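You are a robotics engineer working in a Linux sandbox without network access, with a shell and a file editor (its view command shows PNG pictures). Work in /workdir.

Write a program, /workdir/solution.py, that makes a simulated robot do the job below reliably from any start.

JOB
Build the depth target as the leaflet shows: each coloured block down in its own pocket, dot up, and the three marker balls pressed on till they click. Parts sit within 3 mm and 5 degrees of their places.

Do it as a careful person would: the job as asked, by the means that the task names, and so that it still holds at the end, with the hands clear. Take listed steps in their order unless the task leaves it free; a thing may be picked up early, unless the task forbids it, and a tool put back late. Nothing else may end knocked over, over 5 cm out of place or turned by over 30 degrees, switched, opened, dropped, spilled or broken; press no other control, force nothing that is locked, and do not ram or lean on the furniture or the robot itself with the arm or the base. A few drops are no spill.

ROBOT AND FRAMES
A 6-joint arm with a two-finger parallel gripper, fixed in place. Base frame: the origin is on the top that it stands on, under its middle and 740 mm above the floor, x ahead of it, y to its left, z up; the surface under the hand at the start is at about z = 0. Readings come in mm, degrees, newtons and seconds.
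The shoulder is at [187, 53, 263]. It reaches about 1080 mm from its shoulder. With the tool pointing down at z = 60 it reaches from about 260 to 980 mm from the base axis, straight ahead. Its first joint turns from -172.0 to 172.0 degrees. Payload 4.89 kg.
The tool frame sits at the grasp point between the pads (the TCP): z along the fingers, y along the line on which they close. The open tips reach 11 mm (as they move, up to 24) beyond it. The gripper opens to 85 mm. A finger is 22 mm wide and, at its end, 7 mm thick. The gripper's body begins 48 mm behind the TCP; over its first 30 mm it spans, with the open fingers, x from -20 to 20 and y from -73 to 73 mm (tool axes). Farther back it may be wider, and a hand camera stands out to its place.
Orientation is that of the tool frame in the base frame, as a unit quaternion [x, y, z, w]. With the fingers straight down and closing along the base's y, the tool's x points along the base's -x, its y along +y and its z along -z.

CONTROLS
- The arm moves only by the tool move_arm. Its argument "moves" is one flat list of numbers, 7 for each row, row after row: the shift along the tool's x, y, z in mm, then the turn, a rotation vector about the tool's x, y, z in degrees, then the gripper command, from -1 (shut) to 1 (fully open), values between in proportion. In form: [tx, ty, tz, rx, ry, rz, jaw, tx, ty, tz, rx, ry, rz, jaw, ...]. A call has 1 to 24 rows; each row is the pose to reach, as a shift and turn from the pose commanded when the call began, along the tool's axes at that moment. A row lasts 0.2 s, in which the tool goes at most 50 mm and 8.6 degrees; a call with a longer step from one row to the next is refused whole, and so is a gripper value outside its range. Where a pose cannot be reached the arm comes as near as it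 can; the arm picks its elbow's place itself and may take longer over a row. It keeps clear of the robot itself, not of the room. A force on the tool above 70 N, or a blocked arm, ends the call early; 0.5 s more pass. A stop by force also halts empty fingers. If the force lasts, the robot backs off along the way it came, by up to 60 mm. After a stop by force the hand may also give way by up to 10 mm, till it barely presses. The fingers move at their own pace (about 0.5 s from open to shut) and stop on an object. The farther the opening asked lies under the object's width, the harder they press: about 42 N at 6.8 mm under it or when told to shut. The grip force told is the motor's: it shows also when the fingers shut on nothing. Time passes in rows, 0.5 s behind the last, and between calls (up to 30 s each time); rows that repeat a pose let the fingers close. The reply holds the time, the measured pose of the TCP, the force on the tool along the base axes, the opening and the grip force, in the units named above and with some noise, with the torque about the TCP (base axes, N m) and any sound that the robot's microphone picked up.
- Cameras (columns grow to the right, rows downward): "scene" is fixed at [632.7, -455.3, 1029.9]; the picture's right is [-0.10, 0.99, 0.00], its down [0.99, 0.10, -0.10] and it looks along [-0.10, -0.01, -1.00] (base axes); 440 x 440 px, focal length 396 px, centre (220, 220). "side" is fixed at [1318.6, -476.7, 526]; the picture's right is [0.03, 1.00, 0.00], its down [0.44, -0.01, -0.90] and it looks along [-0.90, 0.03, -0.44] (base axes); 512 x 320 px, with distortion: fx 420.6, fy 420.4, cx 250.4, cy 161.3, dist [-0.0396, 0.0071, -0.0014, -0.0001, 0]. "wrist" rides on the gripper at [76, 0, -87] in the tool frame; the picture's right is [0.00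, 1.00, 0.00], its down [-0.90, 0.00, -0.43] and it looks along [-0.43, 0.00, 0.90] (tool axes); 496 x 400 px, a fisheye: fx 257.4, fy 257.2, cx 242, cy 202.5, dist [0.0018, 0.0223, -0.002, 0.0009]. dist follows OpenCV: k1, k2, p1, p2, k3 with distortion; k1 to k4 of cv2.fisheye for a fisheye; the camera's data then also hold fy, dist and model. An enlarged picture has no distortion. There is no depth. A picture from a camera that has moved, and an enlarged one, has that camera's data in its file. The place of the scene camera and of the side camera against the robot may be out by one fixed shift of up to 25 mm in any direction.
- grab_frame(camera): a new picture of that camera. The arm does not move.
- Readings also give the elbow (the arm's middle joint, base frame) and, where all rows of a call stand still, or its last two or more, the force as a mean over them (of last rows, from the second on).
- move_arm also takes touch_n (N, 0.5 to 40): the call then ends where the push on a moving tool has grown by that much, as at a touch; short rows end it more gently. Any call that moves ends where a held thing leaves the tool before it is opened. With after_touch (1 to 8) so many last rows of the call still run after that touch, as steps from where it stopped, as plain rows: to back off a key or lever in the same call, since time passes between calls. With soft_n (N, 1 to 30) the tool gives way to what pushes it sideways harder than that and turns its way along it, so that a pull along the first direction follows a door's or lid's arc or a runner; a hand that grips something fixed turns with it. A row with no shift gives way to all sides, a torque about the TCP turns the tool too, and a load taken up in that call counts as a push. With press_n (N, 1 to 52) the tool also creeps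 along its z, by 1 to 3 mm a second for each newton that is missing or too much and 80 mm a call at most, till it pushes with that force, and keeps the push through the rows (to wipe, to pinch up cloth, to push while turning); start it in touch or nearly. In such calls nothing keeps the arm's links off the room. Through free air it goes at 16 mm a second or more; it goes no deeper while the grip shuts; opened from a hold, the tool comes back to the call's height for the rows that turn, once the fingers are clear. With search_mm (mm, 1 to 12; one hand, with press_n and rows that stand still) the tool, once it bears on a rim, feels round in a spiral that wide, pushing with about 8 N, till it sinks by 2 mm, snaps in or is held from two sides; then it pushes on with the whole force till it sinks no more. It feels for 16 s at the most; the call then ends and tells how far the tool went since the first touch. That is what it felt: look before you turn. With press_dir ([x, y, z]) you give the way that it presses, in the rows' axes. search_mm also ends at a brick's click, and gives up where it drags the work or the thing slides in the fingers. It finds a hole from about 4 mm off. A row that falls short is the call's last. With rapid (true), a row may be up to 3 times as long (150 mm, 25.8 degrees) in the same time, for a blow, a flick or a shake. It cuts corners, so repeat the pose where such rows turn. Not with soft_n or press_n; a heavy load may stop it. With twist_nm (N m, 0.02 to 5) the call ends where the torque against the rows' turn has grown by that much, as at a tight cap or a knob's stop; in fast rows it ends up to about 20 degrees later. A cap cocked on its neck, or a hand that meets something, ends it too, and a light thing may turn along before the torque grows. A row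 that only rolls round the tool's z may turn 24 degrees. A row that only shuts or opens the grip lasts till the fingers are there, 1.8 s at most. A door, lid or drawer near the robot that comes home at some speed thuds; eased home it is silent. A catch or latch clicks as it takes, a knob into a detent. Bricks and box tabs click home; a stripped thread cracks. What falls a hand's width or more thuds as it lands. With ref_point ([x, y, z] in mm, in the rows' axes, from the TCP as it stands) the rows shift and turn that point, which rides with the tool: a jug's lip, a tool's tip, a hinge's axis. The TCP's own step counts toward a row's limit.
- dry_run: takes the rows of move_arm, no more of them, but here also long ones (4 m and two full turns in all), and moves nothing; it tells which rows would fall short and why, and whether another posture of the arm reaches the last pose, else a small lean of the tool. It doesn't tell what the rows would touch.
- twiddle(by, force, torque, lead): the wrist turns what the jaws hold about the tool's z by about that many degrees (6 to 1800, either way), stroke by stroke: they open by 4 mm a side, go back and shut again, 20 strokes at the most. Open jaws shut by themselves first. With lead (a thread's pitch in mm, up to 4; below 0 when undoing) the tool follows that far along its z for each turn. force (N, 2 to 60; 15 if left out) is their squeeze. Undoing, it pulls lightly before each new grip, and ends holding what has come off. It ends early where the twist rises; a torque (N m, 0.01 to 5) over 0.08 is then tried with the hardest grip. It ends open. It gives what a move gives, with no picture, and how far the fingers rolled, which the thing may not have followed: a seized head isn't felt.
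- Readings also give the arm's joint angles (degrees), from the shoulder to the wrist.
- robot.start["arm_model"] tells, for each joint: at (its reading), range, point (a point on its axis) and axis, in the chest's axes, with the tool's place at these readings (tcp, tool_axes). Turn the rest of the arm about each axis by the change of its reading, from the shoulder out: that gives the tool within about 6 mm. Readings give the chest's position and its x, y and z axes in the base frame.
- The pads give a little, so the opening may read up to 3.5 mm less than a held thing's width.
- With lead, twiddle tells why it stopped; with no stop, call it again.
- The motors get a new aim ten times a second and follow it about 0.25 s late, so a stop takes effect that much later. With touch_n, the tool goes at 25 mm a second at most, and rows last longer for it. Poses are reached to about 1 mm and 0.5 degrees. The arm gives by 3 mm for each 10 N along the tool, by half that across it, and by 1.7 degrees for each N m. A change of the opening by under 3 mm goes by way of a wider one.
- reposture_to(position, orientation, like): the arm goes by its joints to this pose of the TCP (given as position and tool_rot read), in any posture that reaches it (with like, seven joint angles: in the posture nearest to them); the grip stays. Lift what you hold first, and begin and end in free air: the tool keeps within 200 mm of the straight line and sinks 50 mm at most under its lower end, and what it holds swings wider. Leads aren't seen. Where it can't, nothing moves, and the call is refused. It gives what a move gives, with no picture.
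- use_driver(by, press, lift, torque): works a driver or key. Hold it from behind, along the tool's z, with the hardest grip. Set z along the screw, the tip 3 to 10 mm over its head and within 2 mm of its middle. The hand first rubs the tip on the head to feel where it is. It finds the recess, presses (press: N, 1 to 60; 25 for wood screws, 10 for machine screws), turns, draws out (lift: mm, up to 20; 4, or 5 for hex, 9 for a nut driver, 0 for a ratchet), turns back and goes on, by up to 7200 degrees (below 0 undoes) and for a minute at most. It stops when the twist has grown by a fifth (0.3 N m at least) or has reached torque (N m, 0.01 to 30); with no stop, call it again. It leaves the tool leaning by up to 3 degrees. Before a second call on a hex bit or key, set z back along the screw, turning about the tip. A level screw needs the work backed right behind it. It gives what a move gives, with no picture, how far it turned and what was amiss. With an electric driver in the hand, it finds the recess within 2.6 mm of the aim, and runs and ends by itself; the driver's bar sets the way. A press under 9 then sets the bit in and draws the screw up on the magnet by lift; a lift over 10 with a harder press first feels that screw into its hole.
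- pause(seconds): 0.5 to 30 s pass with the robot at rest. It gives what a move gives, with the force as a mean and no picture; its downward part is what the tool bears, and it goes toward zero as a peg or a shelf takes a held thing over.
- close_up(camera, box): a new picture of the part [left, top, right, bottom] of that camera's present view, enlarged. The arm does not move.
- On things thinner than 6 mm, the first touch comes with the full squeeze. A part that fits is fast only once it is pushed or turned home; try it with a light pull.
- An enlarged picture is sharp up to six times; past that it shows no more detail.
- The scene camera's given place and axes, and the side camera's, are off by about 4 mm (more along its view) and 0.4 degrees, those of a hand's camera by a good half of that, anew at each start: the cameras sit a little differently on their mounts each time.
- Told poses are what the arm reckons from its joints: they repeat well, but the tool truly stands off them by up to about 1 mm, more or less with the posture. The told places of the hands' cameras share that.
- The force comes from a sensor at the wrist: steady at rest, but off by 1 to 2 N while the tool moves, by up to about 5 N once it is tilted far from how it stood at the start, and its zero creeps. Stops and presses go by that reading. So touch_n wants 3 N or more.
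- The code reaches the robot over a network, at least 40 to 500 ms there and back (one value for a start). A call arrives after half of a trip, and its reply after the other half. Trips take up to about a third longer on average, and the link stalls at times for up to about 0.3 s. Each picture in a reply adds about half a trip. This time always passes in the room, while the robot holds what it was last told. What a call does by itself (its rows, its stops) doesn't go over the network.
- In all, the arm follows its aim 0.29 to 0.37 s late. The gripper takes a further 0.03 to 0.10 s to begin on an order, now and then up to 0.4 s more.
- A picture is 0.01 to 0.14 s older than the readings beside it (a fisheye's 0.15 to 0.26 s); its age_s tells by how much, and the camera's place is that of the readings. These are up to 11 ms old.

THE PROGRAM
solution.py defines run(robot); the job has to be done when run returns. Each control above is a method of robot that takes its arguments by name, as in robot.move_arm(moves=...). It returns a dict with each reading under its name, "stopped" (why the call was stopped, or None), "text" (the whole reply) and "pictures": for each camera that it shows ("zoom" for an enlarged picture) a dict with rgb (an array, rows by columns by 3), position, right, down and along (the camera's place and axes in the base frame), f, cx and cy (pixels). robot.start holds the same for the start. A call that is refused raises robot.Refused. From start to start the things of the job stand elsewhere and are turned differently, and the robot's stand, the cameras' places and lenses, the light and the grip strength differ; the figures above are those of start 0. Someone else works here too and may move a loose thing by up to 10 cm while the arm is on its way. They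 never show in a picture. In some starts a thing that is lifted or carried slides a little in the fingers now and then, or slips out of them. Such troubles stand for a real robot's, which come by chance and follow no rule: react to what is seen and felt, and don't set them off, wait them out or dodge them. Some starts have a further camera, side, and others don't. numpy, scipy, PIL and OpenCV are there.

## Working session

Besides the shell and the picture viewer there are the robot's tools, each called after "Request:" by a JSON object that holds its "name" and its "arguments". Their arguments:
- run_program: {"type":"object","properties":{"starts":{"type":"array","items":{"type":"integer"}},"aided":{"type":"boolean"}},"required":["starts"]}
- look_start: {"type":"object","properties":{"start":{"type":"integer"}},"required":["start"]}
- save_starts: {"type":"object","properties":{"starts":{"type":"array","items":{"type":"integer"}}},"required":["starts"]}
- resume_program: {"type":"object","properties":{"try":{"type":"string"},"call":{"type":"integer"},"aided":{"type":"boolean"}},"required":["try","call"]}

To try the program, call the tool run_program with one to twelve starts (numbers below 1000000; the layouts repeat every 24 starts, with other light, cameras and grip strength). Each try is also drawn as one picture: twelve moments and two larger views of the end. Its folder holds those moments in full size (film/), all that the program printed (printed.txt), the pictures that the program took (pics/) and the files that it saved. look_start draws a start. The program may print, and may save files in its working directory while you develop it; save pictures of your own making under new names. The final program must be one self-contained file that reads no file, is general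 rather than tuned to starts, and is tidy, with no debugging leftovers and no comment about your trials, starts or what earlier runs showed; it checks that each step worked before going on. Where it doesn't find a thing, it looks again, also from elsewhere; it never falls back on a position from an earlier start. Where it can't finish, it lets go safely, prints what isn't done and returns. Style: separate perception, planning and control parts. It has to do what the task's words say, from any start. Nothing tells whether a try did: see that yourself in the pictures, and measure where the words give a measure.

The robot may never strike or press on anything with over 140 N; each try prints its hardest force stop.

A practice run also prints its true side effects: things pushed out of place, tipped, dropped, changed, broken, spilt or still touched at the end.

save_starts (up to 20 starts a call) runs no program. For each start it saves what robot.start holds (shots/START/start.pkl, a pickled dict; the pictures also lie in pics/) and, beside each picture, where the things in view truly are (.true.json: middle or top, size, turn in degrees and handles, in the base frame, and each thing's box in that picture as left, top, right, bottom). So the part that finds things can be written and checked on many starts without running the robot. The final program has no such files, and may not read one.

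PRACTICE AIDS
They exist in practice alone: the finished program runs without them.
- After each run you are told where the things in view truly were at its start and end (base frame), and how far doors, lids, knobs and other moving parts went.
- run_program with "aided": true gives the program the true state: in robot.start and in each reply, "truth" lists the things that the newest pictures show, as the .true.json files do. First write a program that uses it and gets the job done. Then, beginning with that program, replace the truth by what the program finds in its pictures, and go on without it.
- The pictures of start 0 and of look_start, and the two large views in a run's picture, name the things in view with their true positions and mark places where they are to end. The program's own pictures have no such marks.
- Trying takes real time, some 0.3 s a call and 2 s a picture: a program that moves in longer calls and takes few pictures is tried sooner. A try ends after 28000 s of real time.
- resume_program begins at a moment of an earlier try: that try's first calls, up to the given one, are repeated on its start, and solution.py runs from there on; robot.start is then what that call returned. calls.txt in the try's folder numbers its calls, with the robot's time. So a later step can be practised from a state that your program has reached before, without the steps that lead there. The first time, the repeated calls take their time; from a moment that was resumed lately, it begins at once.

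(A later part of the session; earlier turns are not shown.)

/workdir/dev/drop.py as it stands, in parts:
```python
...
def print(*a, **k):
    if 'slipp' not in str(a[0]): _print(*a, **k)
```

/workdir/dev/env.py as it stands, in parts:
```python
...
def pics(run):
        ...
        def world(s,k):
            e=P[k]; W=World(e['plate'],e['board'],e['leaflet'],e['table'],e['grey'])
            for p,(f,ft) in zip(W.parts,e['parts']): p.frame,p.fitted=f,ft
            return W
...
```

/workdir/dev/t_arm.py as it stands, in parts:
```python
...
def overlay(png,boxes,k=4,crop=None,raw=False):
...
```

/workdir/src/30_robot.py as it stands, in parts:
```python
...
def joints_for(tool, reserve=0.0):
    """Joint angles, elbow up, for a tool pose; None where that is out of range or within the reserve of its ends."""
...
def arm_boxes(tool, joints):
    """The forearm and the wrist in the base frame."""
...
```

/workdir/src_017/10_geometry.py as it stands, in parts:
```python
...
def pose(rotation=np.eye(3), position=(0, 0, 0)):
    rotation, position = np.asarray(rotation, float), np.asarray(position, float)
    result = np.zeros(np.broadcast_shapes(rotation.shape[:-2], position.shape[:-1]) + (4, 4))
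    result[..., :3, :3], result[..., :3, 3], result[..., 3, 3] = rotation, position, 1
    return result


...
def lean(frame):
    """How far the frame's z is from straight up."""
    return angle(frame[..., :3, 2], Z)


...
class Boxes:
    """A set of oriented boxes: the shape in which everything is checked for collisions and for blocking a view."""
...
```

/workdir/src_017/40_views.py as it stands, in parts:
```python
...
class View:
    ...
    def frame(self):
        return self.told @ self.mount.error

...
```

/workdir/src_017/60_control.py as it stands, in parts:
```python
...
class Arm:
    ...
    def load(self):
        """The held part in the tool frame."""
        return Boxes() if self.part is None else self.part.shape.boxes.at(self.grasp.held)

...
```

View /workdir/m.png

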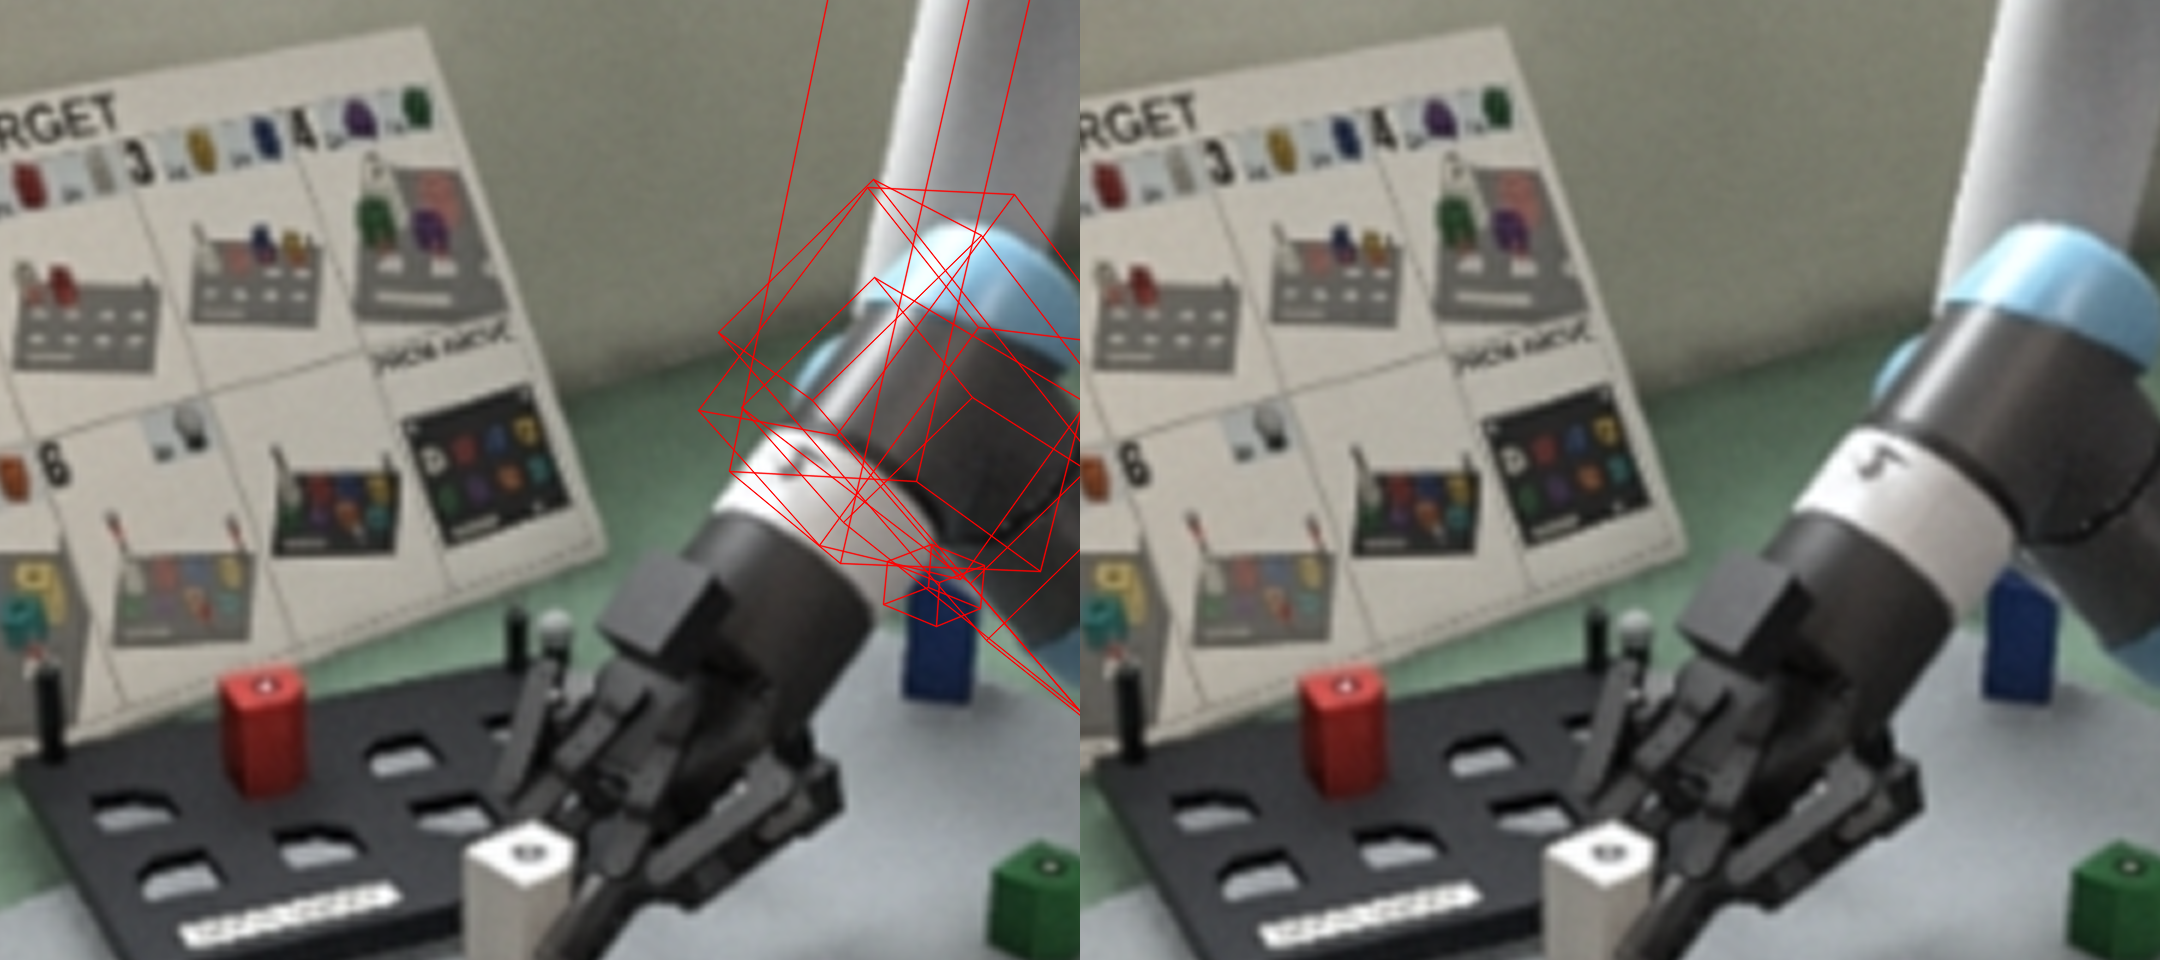

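```bash
cd /workdir; grep -n "blocked\|leant\|hardest" runs/021_start69/*.txt | cut -c1-400; n=$(grep -n "blocked" runs/021_start69/log.txt | head -1 | cut -d: -f1); sed -n "$((n-22)),$((n+12))p" runs/021_start69/log.txt | cut -c1-420; ls runs/021_start69 runs/022_start69
```

```text
runs/021_start69/log.txt:452:    * #197 t423 rows14 {'touch_n': 3} [733.5, -41.8, 72.7] F [-0.5, -0.3, -2.5] w 32.0 34.9 stopped in row 13: the arm was blocked (forearm on something {'the forearm leant on something, up to 90 N': '', 'hardest press of base, trunk or arm so far': '90 N', 'stops so far': 1}
runs/021_start69/log.txt:453:    * #198 t424 rows2  [733.5, -41.8, 72.9] F [-0.54, -0.05, -1.84] w 39.2 0.0  {'hardest press of base, trunk or arm so far': '90 N', 'stops so far': 1}
runs/021_start69/log.txt:454:    * #199 t426 rows5  [694.5, -42.0, 103.6] F [-0.3, -0.1, -1.4] w 39.2 0.0  {'hardest press of base, trunk or arm so far': '90 N', 'stops so far': 1}
runs/021_start69/log.txt:458:          * #200 t430 rows15  [721.9, -67.2, 198.2] F [-0.43, 0.14, -0.41] w 39.2 0.0  {'hardest press of base, trunk or arm so far': '90 N', 'stops so far': 1}
runs/021_start69/log.txt:462:          * #202 t436 rows24  [723.7, -98.2, 168.4] F [-0.1, -0.09, 0.13] w 39.2 0.0  {'hardest press of base, trunk or arm so far': '90 N', 'stops so far': 1}
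runs/021_start69/log.txt:463:          * #203 t437 rows2  [723.1, -99.1, 169.2] F [-0.1, 0.4, 0.0] w 39.2 0.0  {'hardest press of base, trunk or arm so far': '90 N', 'stops so far': 1}
runs/021_start69/log.txt:470:    * #205 t441 rows9  [743.9, -42.6, 107.4] F [0.0, 0.2, 0.6] w 46.0 0.1  {'hardest press of base, trunk or arm so far': '90 N', 'stops so far': 1}
runs/021_start69/log.txt:474:    * #207 t442 rows2  [743.8, -42.6, 97.9] F [-0.1, 0.1, 0.8] w 46.0 0.1  {'hardest press of base, trunk or arm so far': '90 N', 'stops so far': 1}
runs/021_start69/log.txt:475:    * #208 t444 rows7 {'touch_n': 5} [744.5, -42.0, 65.7] F [0.0, 0.2, 0.7] w 46.0 0.0  {'hardest press of base, trunk or arm so far': '90 N', 'stops so far': 1}
runs/021_start69/log.txt:476:    * #209 t446 rows4 {'touch_n': 4} [743.7, -42.8, 57.6] F [-0.1, 0.1, 0.6] w 46.0 0.1  {'hardest press of base, trunk or arm so far': '90 N', 'stops so far': 1}
runs/021_start69/log.txt:477:    * #210 t447 rows2  [743.7, -42.6, 58.0] F [0.1, 0.09, 0.73] w 32.0 35.0  {'hardest press of base, trunk or arm so far': '90 N', 'stops so far': 1}
runs/021_start69/log.txt:478:    * #211 t449 rows4  [743.3, -42.6, 88.3] F [0.1, -0.1, -1.0] w 32.0 34.6  {'hardest press of base, trunk or arm so far': '90 N', 'stops so far': 1}
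runs/021_start69/log.txt:482:    * #213 t454 rows18  [762.9, -264.9, 158.3] F [-0.28, -0.14, -0.34] w 32.0 35.2  {'hardest press of base, trunk or arm so far': '90 N', 'stops so far': 1}
runs/021_start69/log.txt:487:    * #216 t458 rows15 {'touch_n': 5} [765.3, -265.8, 86.2] F [-0.1, 0.0, 0.1] w 32.0 34.4  {'hardest press of base, trunk or arm so far': '90 N', 'stops so far': 1}
runs/021_start69/log.txt:490:    * #219 t460 rows2  [764.1, -265.1, 79.7] F [-0.1, 0.0, -0.1] w 32.0 35.0  {'hardest press of base, trunk or arm so far': '90 N', 'stops so far': 1}
runs/021_start69/log.txt:491:    * #220 t463 rows13 {'touch_n': 6} [764.9, -265.3, 64.4] F [0.2, 0.4, 1.5] w 32.0 34.7 stopped in row 13: the force on the tool changed by as much  {'hardest press of base, trunk or arm so far': '90 N', 'stops so far': 1}
runs/021_start69/log.txt:495:  * #222 t465 rows2  [764.9, -265.3, 64.4] F [-0.18, 0.24, 0.92] w 39.2 0.1  {'hardest press of base, trunk or arm so far': '90 N', 'stops so far': 1}
runs/021_start69/log.txt:496:  * #223 t467 rows5  [765.1, -265.9, 114.7] F [-0.2, 0.2, 0.0] w 39.2 0.1  {'hardest press of base, trunk or arm so far': '90 N', 'stops so far': 1}
runs/021_start69/log.txt:503:    * #225 t471 rows13  [918.1, -294.1, 88.5] F [-0.1, -0.1, 0.8] w 46.0 0.1  {'hardest press of base, trunk or arm so far': '90 N', 'stops so far': 1}
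runs/021_start69/log.txt:507:    * #227 t472 rows2  [918.4, -295.6, 79.9] F [-0.3, 0.3, 0.8] w 46.0 0.0  {'hardest press of base, trunk or arm so far': '90 N', 'stops so far': 1}
runs/021_start69/log.txt:508:    * #228 t474 rows7 {'touch_n': 5} [918.0, -295.2, 46.5] F [-0.2, 0.1, 0.9] w 46.0 0.0  {'hardest press of base, trunk or arm so far': '90 N', 'stops so far': 1}
runs/021_start69/log.txt:509:    * #229 t476 rows4 {'touch_n': 4} [917.8, -295.5, 39.9] F [0.1, 0.0, 0.6] w 46.0 0.0  {'hardest press of base, trunk or arm so far': '90 N', 'stops so far': 1}
runs/021_start69/log.txt:510:    * #230 t477 rows2  [918.3, -295.5, 40.6] F [-0.62, 0.43, 1.75] w 32.0 34.8  {'hardest press of base, trunk or arm so far': '90 N', 'stops so far': 1}
runs/021_start69/log.txt:512:    * #231 t479 rows4  [918.0, -295.5, 69.9] F [-0.2, 0.3, -0.7] w 32.0 35.0  {'hardest press of base, trunk or arm so far': '90 N', 'stops so far': 1}
runs/021_start69/log.txt:516:  * #232 t480 rows3  [918.0, -295.5, 70.0] F [-0.19, 0.17, -0.72] w 32.0 34.6  {'hardest press of base, trunk or arm so far': '90 N', 'stops so far': 1}
runs/021_start69/log.txt:517:  * #233 t482 rows4  [918.0, -295.4, 99.7] F [-0.4, -0.2, -0.4] w 32.0 34.5  {'hardest press of base, trunk or arm so far': '90 N', 'stops so far': 1}
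runs/021_start69/log.txt:520:    * #234 t486 rows16  [740.5, -41.7, 82.0] F [-0.1, 0.5, 0.1] w 32.0 34.7  {'hardest press of base, trunk or arm so far': '90 N', 'stops so far': 1}
runs/021_start69/log.txt:521:    * #235 t487 rows4 {'touch_n': 5} [738.8, -43.0, 66.2] F [0.1, 0.1, -0.1] w 32.0 35.0  {'hardest press of base, trunk or arm so far': '90 N', 'stops so far': 1}
runs/021_start69/log.txt:522:    * #236 t490 rows13 {'touch_n': 3} [739.0, -42.9, 53.4] F [0.0, 0.2, 0.8] w 32.0 34.4 stopped in row 11: the force on the tool changed by as much  {'hardest press of base, trunk or arm so far': '90 N', 'stops so far': 1}
runs/021_start69/log.txt:523:    * #237 t491 rows2  [739.0, -43.0, 53.3] F [-0.14, 0.12, 0.53] w 38.8 0.1  {'hardest press of base, trunk or arm so far': '90 N', 'stops so far': 1}
runs/021_start69/log.txt:524:    * #238 t493 rows5  [738.7, -42.6, 103.1] F [-0.1, -0.2, 0.0] w 38.8 0.1  {'hardest press of base, trunk or arm so far': '90 N', 'stops so far': 1}
runs/021_start69/log.txt:528:          * #239 t496 rows11  [727.8, -10.1, 171.6] F [-0.67, -0.15, 0.28] w 38.8 0.1  {'hardest press of base, trunk or arm so far': '90 N', 'stops so far': 1}
runs/021_start69/log.txt:532:          * #241 t500 rows14  [719.3, -100.6, 158.9] F [0.32, 0.47, 0.04] w 38.8 0.1  {'hardest press of base, trunk or arm so far': '90 N', 'stops so far': 1}
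runs/021_start69/log.txt:539:    * #243 t507 rows24  [731.4, -65.6, 142.6] F [-0.1, -0.3, 0.6] w 46.0 0.0  {'hardest press of base, trunk or arm so far': '90 N', 'stops so far': 1}
runs/021_start69/log.txt:540:    * #244 t512 rows19  [738.7, -43.9, 99.7] F [-0.3, 0.3, 0.5] w 46.0 0.0  {'hardest press of base, trunk or arm so far': '90 N', 'stops so far': 1}
runs/021_start69/log.txt:544:    * #246 t513 rows2  [739.4, -43.6, 89.2] F [0.1, 0.2, 0.3] w 46.0 0.0  {'hardest press of base, trunk or arm so far': '90 N', 'stops so far': 1}
runs/021_start69/log.txt:545:    * #247 t515 rows7 {'touch_n': 5} [739.8, -43.6, 57.1] F [-0.1, 0.3, 0.9] w 46.0 0.1  {'hardest press of base, trunk or arm so far': '90 N', 'stops so far': 1}
runs/021_start69/log.txt:546:    * #248 t516 rows4 {'touch_n': 4} [739.0, -42.9, 49.5] F [-0.2, 0.3, 0.5] w 46.0 0.0  {'hardest press of base, trunk or arm so far': '90 N', 'stops so far': 1}
runs/021_start69/log.txt:547:    * #249 t518 rows2  [739.1, -42.9, 49.7] F [-0.53, 0.15, 2.04] w 32.0 34.6  {'hardest press of base, trunk or arm so far': '90 N', 'stops so far': 1}
runs/021_start69/log.txt:548:    * #250 t520 rows4  [739.0, -44.5, 87.1] F [-5.1, -1.1, 17.7] w 0.0 25.1  {'hardest press of base, trunk or arm so far': '90 N', 'stops so far': 1}
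runs/021_start69/log.txt:552:  * #251 t521 rows3  [739.0, -44.5, 86.9] F [-5.0, -1.37, 17.41] w 0.0 24.7  {'hardest press of base, trunk or arm so far': '90 N', 'stops so far': 1}
runs/021_start69/log.txt:553:  * #252 t522 rows5  [738.7, -42.9, 96.0] F [0.3, -0.1, 0.6] w 0.0 25.3 stopped in row 4: the held thing left the tool; the commande {'hardest press of base, trunk or arm so far': '90 N', 'stops so far': 1}
runs/021_start69/log.txt:556:  * #253 t524 rows3  [738.8, -42.8, 95.4] F [-0.35, 0.09, 0.53] w 0.0 25.3  {'hardest press of base, trunk or arm so far': '90 N', 'stops so far': 1}
runs/021_start69/log.txt:557:  * #254 t526 rows5  [738.8, -43.0, 145.9] F [-0.3, 0.2, -0.2] w 0.0 25.3  {'hardest press of base, trunk or arm so far': '90 N', 'stops so far': 1}
runs/021_start69/log.txt:559:    * #255 t528 rows9  [743.5, -17.9, 276.9] F [-0.44, 0.06, 0.21] w 0.0 25.1  {'hardest press of base, trunk or arm so far': '90 N', 'stops so far': 1}
runs/021_start69/log.txt:560:    * #257 t531 rows9  [738.2, -43.8, 279.5] F [-0.1, 0.42, 0.29] w 0.0 24.4  {'hardest press of base, trunk or arm so far': '90 N', 'stops so far': 1}
runs/021_start69/log.txt:566:          * #259 t534 rows8  [749.2, -58.0, 171.4] F [0.35, 0.2, 0.24] w 0.0 25.0  {'hardest press of base, trunk or arm so far': '90 N', 'stops so far': 1}
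runs/021_start69/log.txt:570:          * #261 t538 rows13  [750.6, 15.9, 159.3] F [-0.5, -0.48, 0.38] w 0.0 25.5  {'hardest press of base, trunk or arm so far': '90 N', 'stops so far': 1}
runs/021_start69/log.txt:578:    * #263 t545 rows24  [744.8, -19.8, 142.6] F [-0.2, 0.6, 0.3] w 46.5 0.0  {'hardest press of base, trunk or arm so far': '90 N', 'stops so far': 1}
runs/021_start69/log.txt:579:    * #264 t550 rows20  [740.5, -43.3, 99.6] F [-0.1, 0.2, 0.4] w 46.5 0.0  {'hardest press of base, trunk or arm so far': '90 N', 'stops so far': 1}
runs/021_start69/log.txt:583:    * #266 t551 rows2  [739.7, -42.7, 89.3] F [-0.2, 0.0, 0.6] w 46.5 0.0  {'hardest press of base, trunk or arm so far': '90 N', 'stops so far': 1}
runs/021_start69/log.txt:584:    * #267 t553 rows7 {'touch_n': 5} [740.5, -43.2, 57.0] F [-0.1, -0.2, 0.3] w 46.5 0.1  {'hardest press of base, trunk or arm so far': '90 N', 'stops so far': 1}
runs/021_start69/log.txt:585:    * #268 t555 rows4 {'touch_n': 4} [740.9, -42.8, 49.7] F [0.3, 0.1, 0.5] w 46.5 0.1  {'hardest press of base, trunk or arm so far': '90 N', 'stops so far': 1}
runs/021_start69/log.txt:586:    * #269 t556 rows2  [740.8, -42.7, 49.8] F [-0.06, -0.28, 0.9] w 32.0 34.8  {'hardest press of base, trunk or arm so far': '90 N', 'stops so far': 1}
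runs/021_start69/log.txt:587:    * #270 t558 rows4  [740.6, -42.6, 79.7] F [-0.2, 0.1, -0.9] w 32.0 34.5  {'hardest press of base, trunk or arm so far': '90 N', 'stops so far': 1}
runs/021_start69/log.txt:591:    * #272 t562 rows14  [591.6, -213.5, 149.8] F [-0.16, -0.07, -0.46] w 32.0 35.0  {'hardest press of base, trunk or arm so far': '90 N', 'stops so far': 1}
runs/021_start69/log.txt:596:    * #275 t566 rows15 {'touch_n': 5} [592.6, -214.7, 78.6] F [-0.1, 0.5, -0.2] w 32.0 35.0  {'hardest press of base, trunk or arm so far': '90 N', 'stops so far': 1}
runs/021_start69/log.txt:599:    * #278 t568 rows2  [592.7, -214.7, 72.2] F [0.1, 0.1, 0.1] w 32.0 34.7  {'hardest press of base, trunk or arm so far': '90 N', 'stops so far': 1}
runs/021_start69/log.txt:600:    * #279 t572 rows13 {'touch_n': 6} [592.5, -214.6, 58.4] F [-0.3, 0.2, 1.2] w 32.0 34.6 stopped in row 13: the force on the tool changed by as much  {'hardest press of base, trunk or arm so far': '90 N', 'stops so far': 1}
runs/021_start69/log.txt:604:  * #281 t574 rows2  [592.5, -214.6, 58.4] F [-0.14, 0.46, 0.52] w 38.8 0.0  {'hardest press of base, trunk or arm so far': '90 N', 'stops so far': 1}
runs/021_start69/log.txt:605:  * #282 t575 rows5  [592.4, -215.3, 107.9] F [-0.2, 0.4, -0.1] w 38.8 0.1  {'hardest press of base, trunk or arm so far': '90 N', 'stops so far': 1}
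runs/021_start69/log.txt:612:    * #284 t579 rows12  [395.5, -142.7, 108.1] F [0.1, 0.3, 0.3] w 46.0 0.1  {'hardest press of base, trunk or arm so far': '90 N', 'stops so far': 1}
runs/021_start69/log.txt:616:    * #286 t581 rows2  [395.2, -142.9, 98.3] F [0.3, 0.2, 0.8] w 46.0 0.1  {'hardest press of base, trunk or arm so far': '90 N', 'stops so far': 1}
runs/021_start69/log.txt:617:    * #287 t583 rows7 {'touch_n': 5} [395.8, -142.1, 66.7] F [-0.2, 0.1, 0.2] w 46.0 0.0  {'hardest press of base, trunk or arm so far': '90 N', 'stops so far': 1}
runs/021_start69/log.txt:618:    * #288 t584 rows5 {'touch_n': 4} [395.8, -142.3, 58.9] F [0.1, 0.0, 0.3] w 46.0 0.0  {'hardest press of base, trunk or arm so far': '90 N', 'stops so far': 1}
runs/021_start69/log.txt:619:    * #289 t586 rows2  [395.8, -142.3, 59.0] F [-0.11, -0.12, 1.22] w 32.0 35.1  {'hardest press of base, trunk or arm so far': '90 N', 'stops so far': 1}
runs/021_start69/log.txt:620:    * #290 t587 rows4  [395.2, -141.7, 88.4] F [0.2, -0.1, -0.8] w 32.0 34.5  {'hardest press of base, trunk or arm so far': '90 N', 'stops so far': 1}
runs/021_start69/log.txt:624:    * #292 t592 rows14  [649.7, -233.6, 159.1] F [-0.1, -0.1, -0.7] w 32.0 34.9  {'hardest press of base, trunk or arm so far': '90 N', 'stops so far': 1}
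runs/021_start69/log.txt:629:    * #295 t596 rows15 {'touch_n': 5} [650.3, -232.8, 87.0] F [0.2, 0.0, -0.1] w 32.0 34.4  {'hardest press of base, trunk or arm so far': '90 N', 'stops so far': 1}
runs/021_start69/log.txt:632:    * #298 t598 rows2  [649.1, -232.2, 80.5] F [0.2, -0.3, -0.4] w 32.0 34.3  {'hardest press of base, trunk or arm so far': '90 N', 'stops so far': 1}
runs/021_start69/log.txt:633:    * #299 t601 rows13 {'touch_n': 6} [650.3, -232.2, 66.9] F [-0.2, -0.2, 1.4] w 32.0 34.3 stopped in row 13: the force on the tool changed by as much  {'hardest press of base, trunk or arm so far': '90 N', 'stops so far': 1}
runs/021_start69/log.txt:637:  * #301 t603 rows2  [650.3, -232.2, 66.8] F [0.06, -0.19, 0.62] w 38.8 0.0  {'hardest press of base, trunk or arm so far': '90 N', 'stops so far': 1}
runs/021_start69/log.txt:638:  * #302 t605 rows5  [651.4, -233.0, 116.9] F [-0.2, 0.0, 0.0] w 39.2 0.0  {'hardest press of base, trunk or arm so far': '90 N', 'stops so far': 1}
runs/021_start69/log.txt:645:    * #304 t611 rows20  [664.2, 28.0, 96.7] F [0.0, -0.1, 0.6] w 46.0 0.0  {'hardest press of base, trunk or arm so far': '90 N', 'stops so far': 1}
runs/021_start69/log.txt:649:    * #306 t612 rows2  [663.6, 28.6, 87.6] F [0.1, 0.0, 0.4] w 46.0 0.1  {'hardest press of base, trunk or arm so far': '90 N', 'stops so far': 1}
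runs/021_start69/log.txt:650:    * #307 t614 rows7 {'touch_n': 5} [663.8, 28.6, 55.7] F [-0.1, 0.3, 0.5] w 46.0 0.1  {'hardest press of base, trunk or arm so far': '90 N', 'stops so far': 1}
runs/021_start69/log.txt:651:    * #308 t616 rows4 {'touch_n': 4} [664.1, 28.6, 48.0] F [0.0, -0.4, 0.8] w 46.0 0.0  {'hardest press of base, trunk or arm so far': '90 N', 'stops so far': 1}
runs/021_start69/log.txt:652:    * #309 t617 rows2  [664.1, 28.6, 48.2] F [-0.1, -0.19, 0.74] w 32.0 34.7  {'hardest press of base, trunk or arm so far': '90 N', 'stops so far': 1}
runs/021_start69/log.txt:653:    * #310 t619 rows4  [664.1, 28.6, 77.7] F [-0.2, -0.1, -0.5] w 32.0 35.1  {'hardest press of base, trunk or arm so far': '90 N', 'stops so far': 1}
runs/021_start69/log.txt:658:    * #312 t624 rows18  [725.8, -188.6, 147.7] F [0.0, 0.3, -0.4] w 32.0 34.6  {'hardest press of base, trunk or arm so far': '90 N', 'stops so far': 1}
< truncated lines 81-173 >
...* #448 t867 rows2  [468.8, -220.9, 77.8] F [0.1, 0.0, 0.8] w 33.5 0.0  {'hardest press of base, trunk or arm so far': '90 N', 'stops so far': 1}
runs/021_start69/log.txt:904:    * #449 t870 rows7 {'touch_n': 5} [468.1, -220.5, 46.5] F [0.1, -0.5, 0.9] w 33.5 0.0  {'hardest press of base, trunk or arm so far': '90 N', 'stops so far': 1}
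runs/021_start69/log.txt:905:    * #450 t871 rows5 {'touch_n': 4} [468.0, -220.3, 38.3] F [0.0, -0.3, 0.6] w 33.5 0.0  {'hardest press of base, trunk or arm so far': '90 N', 'stops so far': 1}
runs/021_start69/log.txt:906:    * #451 t872 rows2  [468.0, -220.2, 38.5] F [-0.04, -0.24, 1.24] w 18.8 34.9  {'hardest press of base, trunk or arm so far': '90 N', 'stops so far': 1}
runs/021_start69/log.txt:907:    * #452 t874 rows4  [467.8, -220.0, 68.3] F [-0.2, -0.1, -0.2] w 18.8 34.4  {'hardest press of base, trunk or arm so far': '90 N', 'stops so far': 1}
runs/021_start69/log.txt:911:    * #454 t878 rows16  [769.4, -320.1, 138.9] F [-0.01, -0.58, 0.27] w 18.8 34.5  {'hardest press of base, trunk or arm so far': '90 N', 'stops so far': 1}
runs/021_start69/log.txt:916:    * #457 t880 rows5 {'touch_n': 5} [769.5, -321.3, 118.1] F [0.0, -0.5, 0.7] w 18.8 34.9  {'hardest press of base, trunk or arm so far': '90 N', 'stops so far': 1}
runs/021_start69/log.txt:919:    * #460 t882 rows2  [768.5, -320.4, 111.3] F [0.1, -0.3, 0.6] w 18.8 34.7  {'hardest press of base, trunk or arm so far': '90 N', 'stops so far': 1}
runs/021_start69/log.txt:920:    * #461 t885 rows12 {'touch_n': 5} [769.1, -321.9, 97.5] F [0.5, -1.7, 2.0] w 18.8 34.7 stopped in row 12: the force on the tool changed by as much  {'heard': 'snap', 'hardest press of base, trunk or arm so far': '90 N', 'stops so far': 1}
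runs/021_start69/log.txt:921:  * #462 t886 rows2  [768.9, -320.6, 97.4] F [-0.06, -0.71, 0.83] w 25.5 0.0  {'hardest press of base, trunk or arm so far': '90 N', 'stops so far': 1}
runs/021_start69/log.txt:922:  * #463 t888 rows5  [768.5, -320.3, 147.5] F [-0.3, -0.3, -0.1] w 25.5 0.1  {'hardest press of base, trunk or arm so far': '90 N', 'stops so far': 1}
runs/021_start69/log.txt:929:    * #465 t894 rows24  [522.1, -132.5, 140.1] F [0.3, -0.6, 0.6] w 32.5 0.0  {'hardest press of base, trunk or arm so far': '90 N', 'stops so far': 1}
runs/021_start69/log.txt:930:    * #466 t899 rows20  [367.7, -16.3, 75.6] F [-0.1, -0.3, 0.9] w 32.5 0.2  {'hardest press of base, trunk or arm so far': '90 N', 'stops so far': 1}
runs/021_start69/log.txt:934:    * #468 t900 rows2  [364.8, -16.1, 65.2] F [-0.2, -0.3, 0.9] w 32.5 0.0  {'hardest press of base, trunk or arm so far': '90 N', 'stops so far': 1}
runs/021_start69/log.txt:935:    * #469 t902 rows7 {'touch_n': 5} [352.5, -16.2, 36.5] F [0.2, 0.0, 0.8] w 32.5 0.0  {'hardest press of base, trunk or arm so far': '90 N', 'stops so far': 1}
runs/021_start69/log.txt:936:    * #470 t904 rows5 {'touch_n': 4} [349.2, -16.1, 28.7] F [-0.3, -0.4, 0.9] w 32.5 0.1  {'hardest press of base, trunk or arm so far': '90 N', 'stops so far': 1}
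runs/021_start69/log.txt:937:    * #471 t906 rows2  [349.2, -16.1, 28.7] F [-0.11, -0.42, 0.95] w 18.8 34.8  {'hardest press of base, trunk or arm so far': '90 N', 'stops so far': 1}
runs/021_start69/log.txt:938:    * #472 t907 rows4  [348.8, -16.5, 58.8] F [0.2, -0.2, 0.6] w 18.8 34.5  {'hardest press of base, trunk or arm so far': '90 N', 'stops so far': 1}
runs/021_start69/log.txt:942:    * #474 t911 rows16  [558.1, -257.9, 138.2] F [-0.26, -0.58, 0.56] w 18.8 34.6  {'hardest press of base, trunk or arm so far': '90 N', 'stops so far': 1}
runs/021_start69/log.txt:947:    * #477 t914 rows7 {'touch_n': 5} [558.1, -259.4, 104.5] F [-0.4, -0.6, 0.6] w 18.8 35.1  {'hardest press of base, trunk or arm so far': '90 N', 'stops so far': 1}
runs/021_start69/log.txt:950:    * #480 t916 rows2  [558.8, -258.6, 98.2] F [-0.4, -0.3, 0.8] w 18.8 34.6  {'hardest press of base, trunk or arm so far': '90 N', 'stops so far': 1}
runs/021_start69/log.txt:951:    * #481 t918 rows12 {'touch_n': 5} [559.7, -259.4, 93.8] F [-0.3, -0.4, 1.8] w 18.8 34.9 stopped in row 7: the force on the tool changed by as much a {'hardest press of base, trunk or arm so far': '90 N', 'stops so far': 1}
runs/021_start69/log.txt:955:    * #483 t922 rows6 {'press_n': 9, 'search_mm': 4} [558.0, -260.4, 85.7] F [-1.38, -0.14, 7.17] w 18.8 34.7 stopped in row 6: it sank and bears again, or is held from t {'the tool went since the first touch': [-1.7, -0.7, -7.7], 'heard': 'snap', 'hardest press of base, trunk or arm so far': '90 N', 'stops so far': 1}
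runs/021_start69/log.txt:956:  * #484 t923 rows2  [558.0, -260.4, 85.7] F [-0.31, -0.24, 1.14] w 26.5 0.1  {'hardest press of base, trunk or arm so far': '90 N', 'stops so far': 1}
runs/021_start69/log.txt:957:  * #485 t925 rows5  [570.7, -248.4, 132.5] F [-0.7, -0.2, 0.7] w 26.5 0.1  {'hardest press of base, trunk or arm so far': '90 N', 'stops so far': 1}
runs/021_start69/log.txt:964:    * #487 t931 rows24  [1003.6, -101.4, 107.5] F [0.1, -0.4, 0.5] w 32.5 0.0  {'hardest press of base, trunk or arm so far': '90 N', 'stops so far': 1}
runs/021_start69/log.txt:965:    * #488 t932 rows2  [1002.9, -100.9, 80.7] F [-0.1, -0.4, 0.6] w 32.5 0.1  {'hardest press of base, trunk or arm so far': '90 N', 'stops so far': 1}
runs/021_start69/log.txt:969:    * #490 t933 rows2  [1004.7, -99.7, 70.1] F [-0.4, -0.3, 0.4] w 32.5 0.0  {'hardest press of base, trunk or arm so far': '90 N', 'stops so far': 1}
runs/021_start69/log.txt:970:    * #491 t935 rows7 {'touch_n': 5} [1011.0, -100.4, 38.6] F [-0.3, -0.3, 0.5] w 32.5 0.0  {'hardest press of base, trunk or arm so far': '90 N', 'stops so far': 1}
runs/021_start69/log.txt:971:    * #492 t937 rows4 {'touch_n': 4} [1011.8, -101.0, 31.3] F [0.0, -0.2, 0.3] w 32.5 0.0  {'hardest press of base, trunk or arm so far': '90 N', 'stops so far': 1}
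runs/021_start69/log.txt:972:    * #493 t938 rows2  [1012.0, -100.9, 32.0] F [-0.48, -0.17, 1.56] w 18.8 35.1  {'hardest press of base, trunk or arm so far': '90 N', 'stops so far': 1}
runs/021_start69/log.txt:974:    * #494 t940 rows4  [1012.2, -101.1, 61.3] F [0.0, -0.3, -0.3] w 18.8 35.0  {'hardest press of base, trunk or arm so far': '90 N', 'stops so far': 1}
runs/021_start69/log.txt:978:  * #495 t941 rows3  [1012.3, -101.1, 61.4] F [0.02, -0.37, -0.27] w 18.8 34.9  {'hardest press of base, trunk or arm so far': '90 N', 'stops so far': 1}
runs/021_start69/log.txt:979:  * #496 t942 rows4  [1012.5, -100.9, 90.7] F [-0.1, -0.6, 0.0] w 18.8 34.8  {'hardest press of base, trunk or arm so far': '90 N', 'stops so far': 1}
runs/021_start69/log.txt:982:    * #497 t946 rows14  [810.6, -57.6, 71.9] F [-0.3, -0.5, 0.3] w 18.8 34.4  {'hardest press of base, trunk or arm so far': '90 N', 'stops so far': 1}
runs/021_start69/log.txt:983:    * #498 t947 rows3 {'touch_n': 5} [810.5, -57.7, 59.0] F [-0.1, -0.5, 0.4] w 18.8 34.3  {'hardest press of base, trunk or arm so far': '90 N', 'stops so far': 1}
runs/021_start69/log.txt:984:    * #499 t951 rows14 {'touch_n': 3} [810.7, -57.7, 42.1] F [0.0, -0.6, 0.6] w 18.8 34.0 stopped in row 14: the force on the tool changed by as much  {'hardest press of base, trunk or arm so far': '90 N', 'stops so far': 1}
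runs/021_start69/log.txt:985:    * #500 t952 rows2  [810.7, -57.7, 42.0] F [-0.17, -0.31, 0.54] w 25.5 0.0  {'hardest press of base, trunk or arm so far': '90 N', 'stops so far': 1}
runs/021_start69/log.txt:986:    * #501 t954 rows5  [802.5, -56.3, 91.3] F [-0.3, -0.4, -0.1] w 25.5 0.0  {'hardest press of base, trunk or arm so far': '90 N', 'stops so far': 1}
runs/021_start69/log.txt:990:          * #502 t956 rows9  [796.7, -58.1, 166.1] F [-0.18, -0.33, -0.12] w 25.5 0.1  {'hardest press of base, trunk or arm so far': '90 N', 'stops so far': 1}
runs/021_start69/log.txt:994:          * #504 t961 rows20  [789.5, -36.7, 159.4] F [-0.54, -0.66, 0.25] w 25.5 0.0  {'hardest press of base, trunk or arm so far': '90 N', 'stops so far': 1}
runs/021_start69/log.txt:1001:    * #506 t964 rows9  [812.3, -57.8, 88.5] F [-0.2, 0.0, 0.6] w 32.8 0.1  {'hardest press of base, trunk or arm so far': '90 N', 'stops so far': 1}
runs/021_start69/log.txt:1005:    * #508 t966 rows2  [813.3, -58.4, 78.3] F [-0.6, -0.2, 0.6] w 32.8 0.0  {'hardest press of base, trunk or arm so far': '90 N', 'stops so far': 1}
runs/021_start69/log.txt:1006:    * #509 t968 rows7 {'touch_n': 5} [813.0, -59.5, 47.0] F [-0.2, -0.3, 0.3] w 32.8 0.0  {'hardest press of base, trunk or arm so far': '90 N', 'stops so far': 1}
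runs/021_start69/log.txt:1007:    * #510 t970 rows5 {'touch_n': 4} [812.6, -57.9, 39.1] F [-0.2, -0.4, 0.5] w 32.8 0.1  {'hardest press of base, trunk or arm so far': '90 N', 'stops so far': 1}
runs/021_start69/log.txt:1008:    * #511 t971 rows2  [812.6, -57.9, 39.0] F [-0.23, -0.55, 0.6] w 18.8 34.9  {'hardest press of base, trunk or arm so far': '90 N', 'stops so far': 1}
runs/021_start69/log.txt:1009:    * #512 t972 rows4  [812.7, -57.9, 69.0] F [-0.1, -0.2, -0.2] w 18.8 34.6  {'hardest press of base, trunk or arm so far': '90 N', 'stops so far': 1}
runs/021_start69/log.txt:1013:    * #514 t976 rows12  [653.6, -114.4, 137.4] F [0.1, -0.5, 0.1] w 18.8 34.8  {'hardest press of base, trunk or arm so far': '90 N', 'stops so far': 1}
runs/021_start69/log.txt:1016:    * #517 t979 rows9  [653.1, -114.2, 139.1] F [-0.25, -0.53, 0.29] w 18.8 34.6  {'hardest press of base, trunk or arm so far': '90 N', 'stops so far': 1}
runs/021_start69/log.txt:1021:    * #520 t982 rows11 {'touch_n': 5} [652.8, -114.8, 88.0] F [-0.3, -0.4, 0.6] w 18.8 34.7  {'hardest press of base, trunk or arm so far': '90 N', 'stops so far': 1}
runs/021_start69/log.txt:1024:    * #523 t984 rows2  [653.1, -114.6, 82.1] F [-0.1, -0.2, 0.6] w 18.8 34.5  {'hardest press of base, trunk or arm so far': '90 N', 'stops so far': 1}
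runs/021_start69/log.txt:1025:    * #524 t986 rows12 {'touch_n': 5} [652.1, -115.0, 75.7] F [0.1, -0.3, -0.1] w 18.8 35.1 stopped in row 7: the force on the tool changed by as much a {'hardest press of base, trunk or arm so far': '90 N', 'stops so far': 1}
runs/021_start69/log.txt:1029:    * #526 t988 rows6 {'press_n': 9, 'search_mm': 4} [652.2, -114.2, 70.5] F [-1.74, 0.72, 6.41] w 18.8 34.7 stopped in row 6: it sank and bears again, or is held from t {'the tool went since the first touch': [0.1, 0.6, -0.8], 'heard': 'snap', 'hardest press of base, trunk or arm so far': '90 N', 'stops so far': 1}
runs/021_start69/log.txt:1030:  * #527 t990 rows2  [652.2, -114.2, 70.5] F [-0.03, -0.5, 0.6] w 26.5 0.1  {'hardest press of base, trunk or arm so far': '90 N', 'stops so far': 1}
runs/021_start69/log.txt:1031:  * #528 t991 rows5  [651.7, -113.8, 120.3] F [-0.3, -0.8, -0.2] w 26.5 0.0  {'hardest press of base, trunk or arm so far': '90 N', 'stops so far': 1}
runs/021_start69/log.txt:1037:    * #530 t995 rows13  [685.0, -212.4, 233.1] F [-0.2, -0.15, 0.23] w 26.5 0.0  {'hardest press of base, trunk or arm so far': '90 N', 'stops so far': 1}
runs/021_start69/log.txt:1038:    * #532 t1000 rows20  [687.3, -213.4, 233.7] F [-0.28, -0.45, 0.41] w 26.5 0.0  {'hardest press of base, trunk or arm so far': '90 N', 'stops so far': 1}
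runs/021_start69/log.txt:1039:    * #534 t1004 rows20  [687.5, -211.1, 233.2] F [-0.03, -0.45, 0.45] w 26.5 0.1  {'hardest press of base, trunk or arm so far': '90 N', 'stops so far': 1}
runs/021_start69/log.txt:1054:  * #536 t1006 rows3  [687.5, -211.1, 233.2] F [0.07, -0.41, 0.56] w 26.5 0.0  {'hardest press of base, trunk or arm so far': '90 N', 'stops so far': 1}
runs/021_start69/log.txt:1055:  * #537 t1007 rows2  [687.5, -211.1, 233.2] F [0.04, -0.41, 0.53] w 26.5 0.1  {'hardest press of base, trunk or arm so far': '90 N', 'stops so far': 1}
        => True
advance white block
  _pick white block
    choose_grasp white block [788.6 -25.9 154.6 yaw30.2 lean147.9] -> (Grasp(w32 slant50.0 hold0.76 at [ 0.   0.  15.6]) 46.00) 0.2s
    . #185 t401 rows19  [699.4, -43.1, 77.0] F [-0.3, 0.1, -0.4] w 46.0 0.0  
    confirm white block
      fit_shape white [739.2 -43.2 25.4 yaw-90.3 lean87.6] (v70) (2 1.50 1 1) (1 1 0.30 1 1) -> Fit(0.78 [739.3 -43.2 25.0 yaw-89.7 lean88.7]) 0.0s
      => True
    . #187 t402 rows2  [704.6, -42.9, 68.4] F [-0.8, -0.1, -0.5] w 46.0 0.0  
    * #188 t404 rows7 {'touch_n': 5} [725.1, -42.7, 43.7] F [-0.5, -0.4, -0.3] w 46.0 0.0  
    * #189 t406 rows4 {'touch_n': 4} [729.5, -42.9, 37.1] F [-0.8, -0.1, -0.8] w 46.0 0.1  
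    . #190 t407 rows2  [729.6, -42.8, 37.3] F [-0.27, 0.25, -0.22] w 32.0 34.7  
    . #191 t409 rows4  [729.2, -42.8, 67.0] F [-0.3, 0.0, -1.9] w 32.0 34.8  
    fit_held white [729.2 -42.8 67.0 yaw1.1 lean140.8] [-0.3 0.2 15.6 yaw89.8 lean130.6] (v71) -> Fit(0.69 [738.6 -43.7 55.4 yaw-89.9 lean89.6]) 0.5s
    => True
  _carry_to_seat white block
  _set_down white block
    plan.resting_place Grasp(w32 slant50.5 hold0.76 at [-0.   0.7 15. ]) -> [738.8 -42.7 43.0 yaw90.0 lean0.0] 0.1s
    . #193 t415 rows24  [727.7, -43.3, 150.8] F [-0.4, 0.2, -2.1] w 32.0 34.4  
    . #194 t417 rows8  [727.0, -44.0, 82.0] F [-0.4, -0.4, -1.4] w 32.0 35.0  
    fit_held white [727.0 -44.0 82.0 yaw179.8 lean129.6] [-0.0 0.7 15.0 yaw90.0 lean129.5] (v72) -> Fit(0.77 [738.3 -44.0 72.3 yaw89.8 lean0.5]) 0.5s
    * #196 t419 rows3 {'touch_n': 5} [728.0, -43.2, 68.1] F [-0.4, 0.0, -1.7] w 32.0 34.8  
    * #197 t423 rows14 {'touch_n': 3} [733.5, -41.8, 72.7] F [-0.5, -0.3, -2.5] w 32.0 34.9 stopped in row 13: the arm was blocked (forearm on something {'the forearm leant on something, up to 90 N': '', 'hardest press of base, trunk or arm so far': '90 N', 'stops so far': 1}
    * #198 t424 rows2  [733.5, -41.8, 72.9] F [-0.54, -0.05, -1.84] w 39.2 0.0  {'hardest press of base, trunk or arm so far': '90 N', 'stops so far': 1}
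    * #199 t426 rows5  [694.5, -42.0, 103.6] F [-0.3, -0.1, -1.4] w 39.2 0.0  {'hardest press of base, trunk or arm so far': '90 N', 'stops so far': 1}
    locate white block
      inspect white block [745.  -41.7  63.3]
        _look_anew white block [745.  -41.7  63.3] () ()
          * #200 t430 rows15  [721.9, -67.2, 198.2] F [-0.43, 0.14, -0.41] w 39.2 0.0  {'hardest press of base, trunk or arm so far': '90 N', 'stops so far': 1}
          => True
        recognise white [745.  -41.7  63.3] (v73) -> Fit(0.75 [743.4 -42.5 43.1 yaw89.7 lean0.7]) 0.4s
        _look_anew white block [743.4 -42.5  43.1] (v73) ()
          * #202 t436 rows24  [723.7, -98.2, 168.4] F [-0.1, -0.09, 0.13] w 39.2 0.0  {'hardest press of base, trunk or arm so far': '90 N', 'stops so far': 1}
          * #203 t437 rows2  [723.1, -99.1, 169.2] F [-0.1, 0.4, 0.0] w 39.2 0.0  {'hardest press of base, trunk or arm so far': '90 N', 'stops so far': 1}
          => True
runs/021_start69:
calls.txt
film
film.png
log.txt
pics
pics.pkl
printed.txt
solution.py

runs/022_start69:
calls.txt
film
film.png
pics
printed.txt
solution.py
```

```bash
cd /workdir; cat > dev/t_arm2.py <<'E'
__name__='x'
exec(open('dev/t_arm.py').read())
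P=pics('021_start69'); W=P.world(72)
for p in W.parts: print(p.name, None if p.frame is None else (p.frame[:3,3], round(lean(p.frame))), p.fitted)
tool=pose(Rotation.from_quat([0.0, 0.903, -0.001, 0.43]).as_matrix(),[728.1,-43.2,68.2]); j=joints_for(tool)
B=arm_boxes(tool,j)
B=Boxes(B.frames[:2],B.halves[:2])
a=overlay('runs/022_start69/pics/235_side.png',B,6,(280,70,420,210)); b=overlay('runs/022_start69/pics/235_side.png',B,6,(280,70,420,210),True)
c=overlay('runs/022_start69/pics/234_scene.png',B,6,(240,80,380,220)); d=overlay('runs/022_start69/pics/234_scene.png',B,6,(240,80,380,220),True)
cv2.imwrite('m.png',cv2.cvtColor(np.vstack([np.hstack([a,b]),np.hstack([c,d])]),cv2.COLOR_RGB2BGR))
E
python dev/t_arm2.py; python - <<'E'
import pickle,glob
d=pickle.load(open(glob.glob('/workdir/shots/*/start.pkl')[0],'rb'))
print(d['arm_model'])
E
```

```text
red block (array([ 706.61, -247.99,   45.06]), 0) True
white block (array([739.26, -43.24,  25.02]), 89) False
yellow block (array([ 918.26, -294.97,   23.59]), 0) False
blue block (array([ 395.43, -142.86,   39.85]), 0) False
purple block (array([659.8 ,  28.92,  21.77]), 0) False
green block (array([540.59,  33.94,  27.38]), 0) False
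teal block (array([ 329.73, -249.75,   15.14]), 0) False
orange block (array([830.68, -11.38,  30.32]), 0) False
ball for the tall post (array([ 499.64, -297.75,   17.97]), 1) False
ball for the middle post (array([348.92, -16.93,  18.09]), 1) False
ball for the short post (array([1014.32, -101.86,   18.18]), 0) False
{'at': [-16.8, 8.3, 0.0, 103.11, 111.41, 90.0, -16.84], 'range': [[-170.0, 170.0], [-95.0, 112.0], [0.0, 0.0], [2.0, 164.0], [-66.0, 273.0], [-170.0, 170.0], [-175.0, 175.0]], 'point': [[60.0, 0.0, 0.0], [99.9, 132.1, 0.0], [99.9, 132.1, 0.0], [120.8, -11.0, 420.6], [470.1, -116.5, 277.5], [506.8, 5.1, 277.5], [602.6, -23.8, 177.5]], 'axis': [[0.0, 0.0, 1.0], [0.289, 0.9573, 0.0], [0.0, 0.0, 0.0], [0.289, 0.9573, 0.0], [-0.289, -0.9573, 0.0], [-0.9573, 0.289, 0.0], [0.0, 0.0, -1.0]], 'slides': [False, False, False, False, False, False, False], 'tcp': [602.6, -23.8, 35.5], 'tool_axes': [[-1.0, -0.0008, 0.0], [-0.0008, 1.0, 0.0], [0.0, 0.0, -1.0]]}
```

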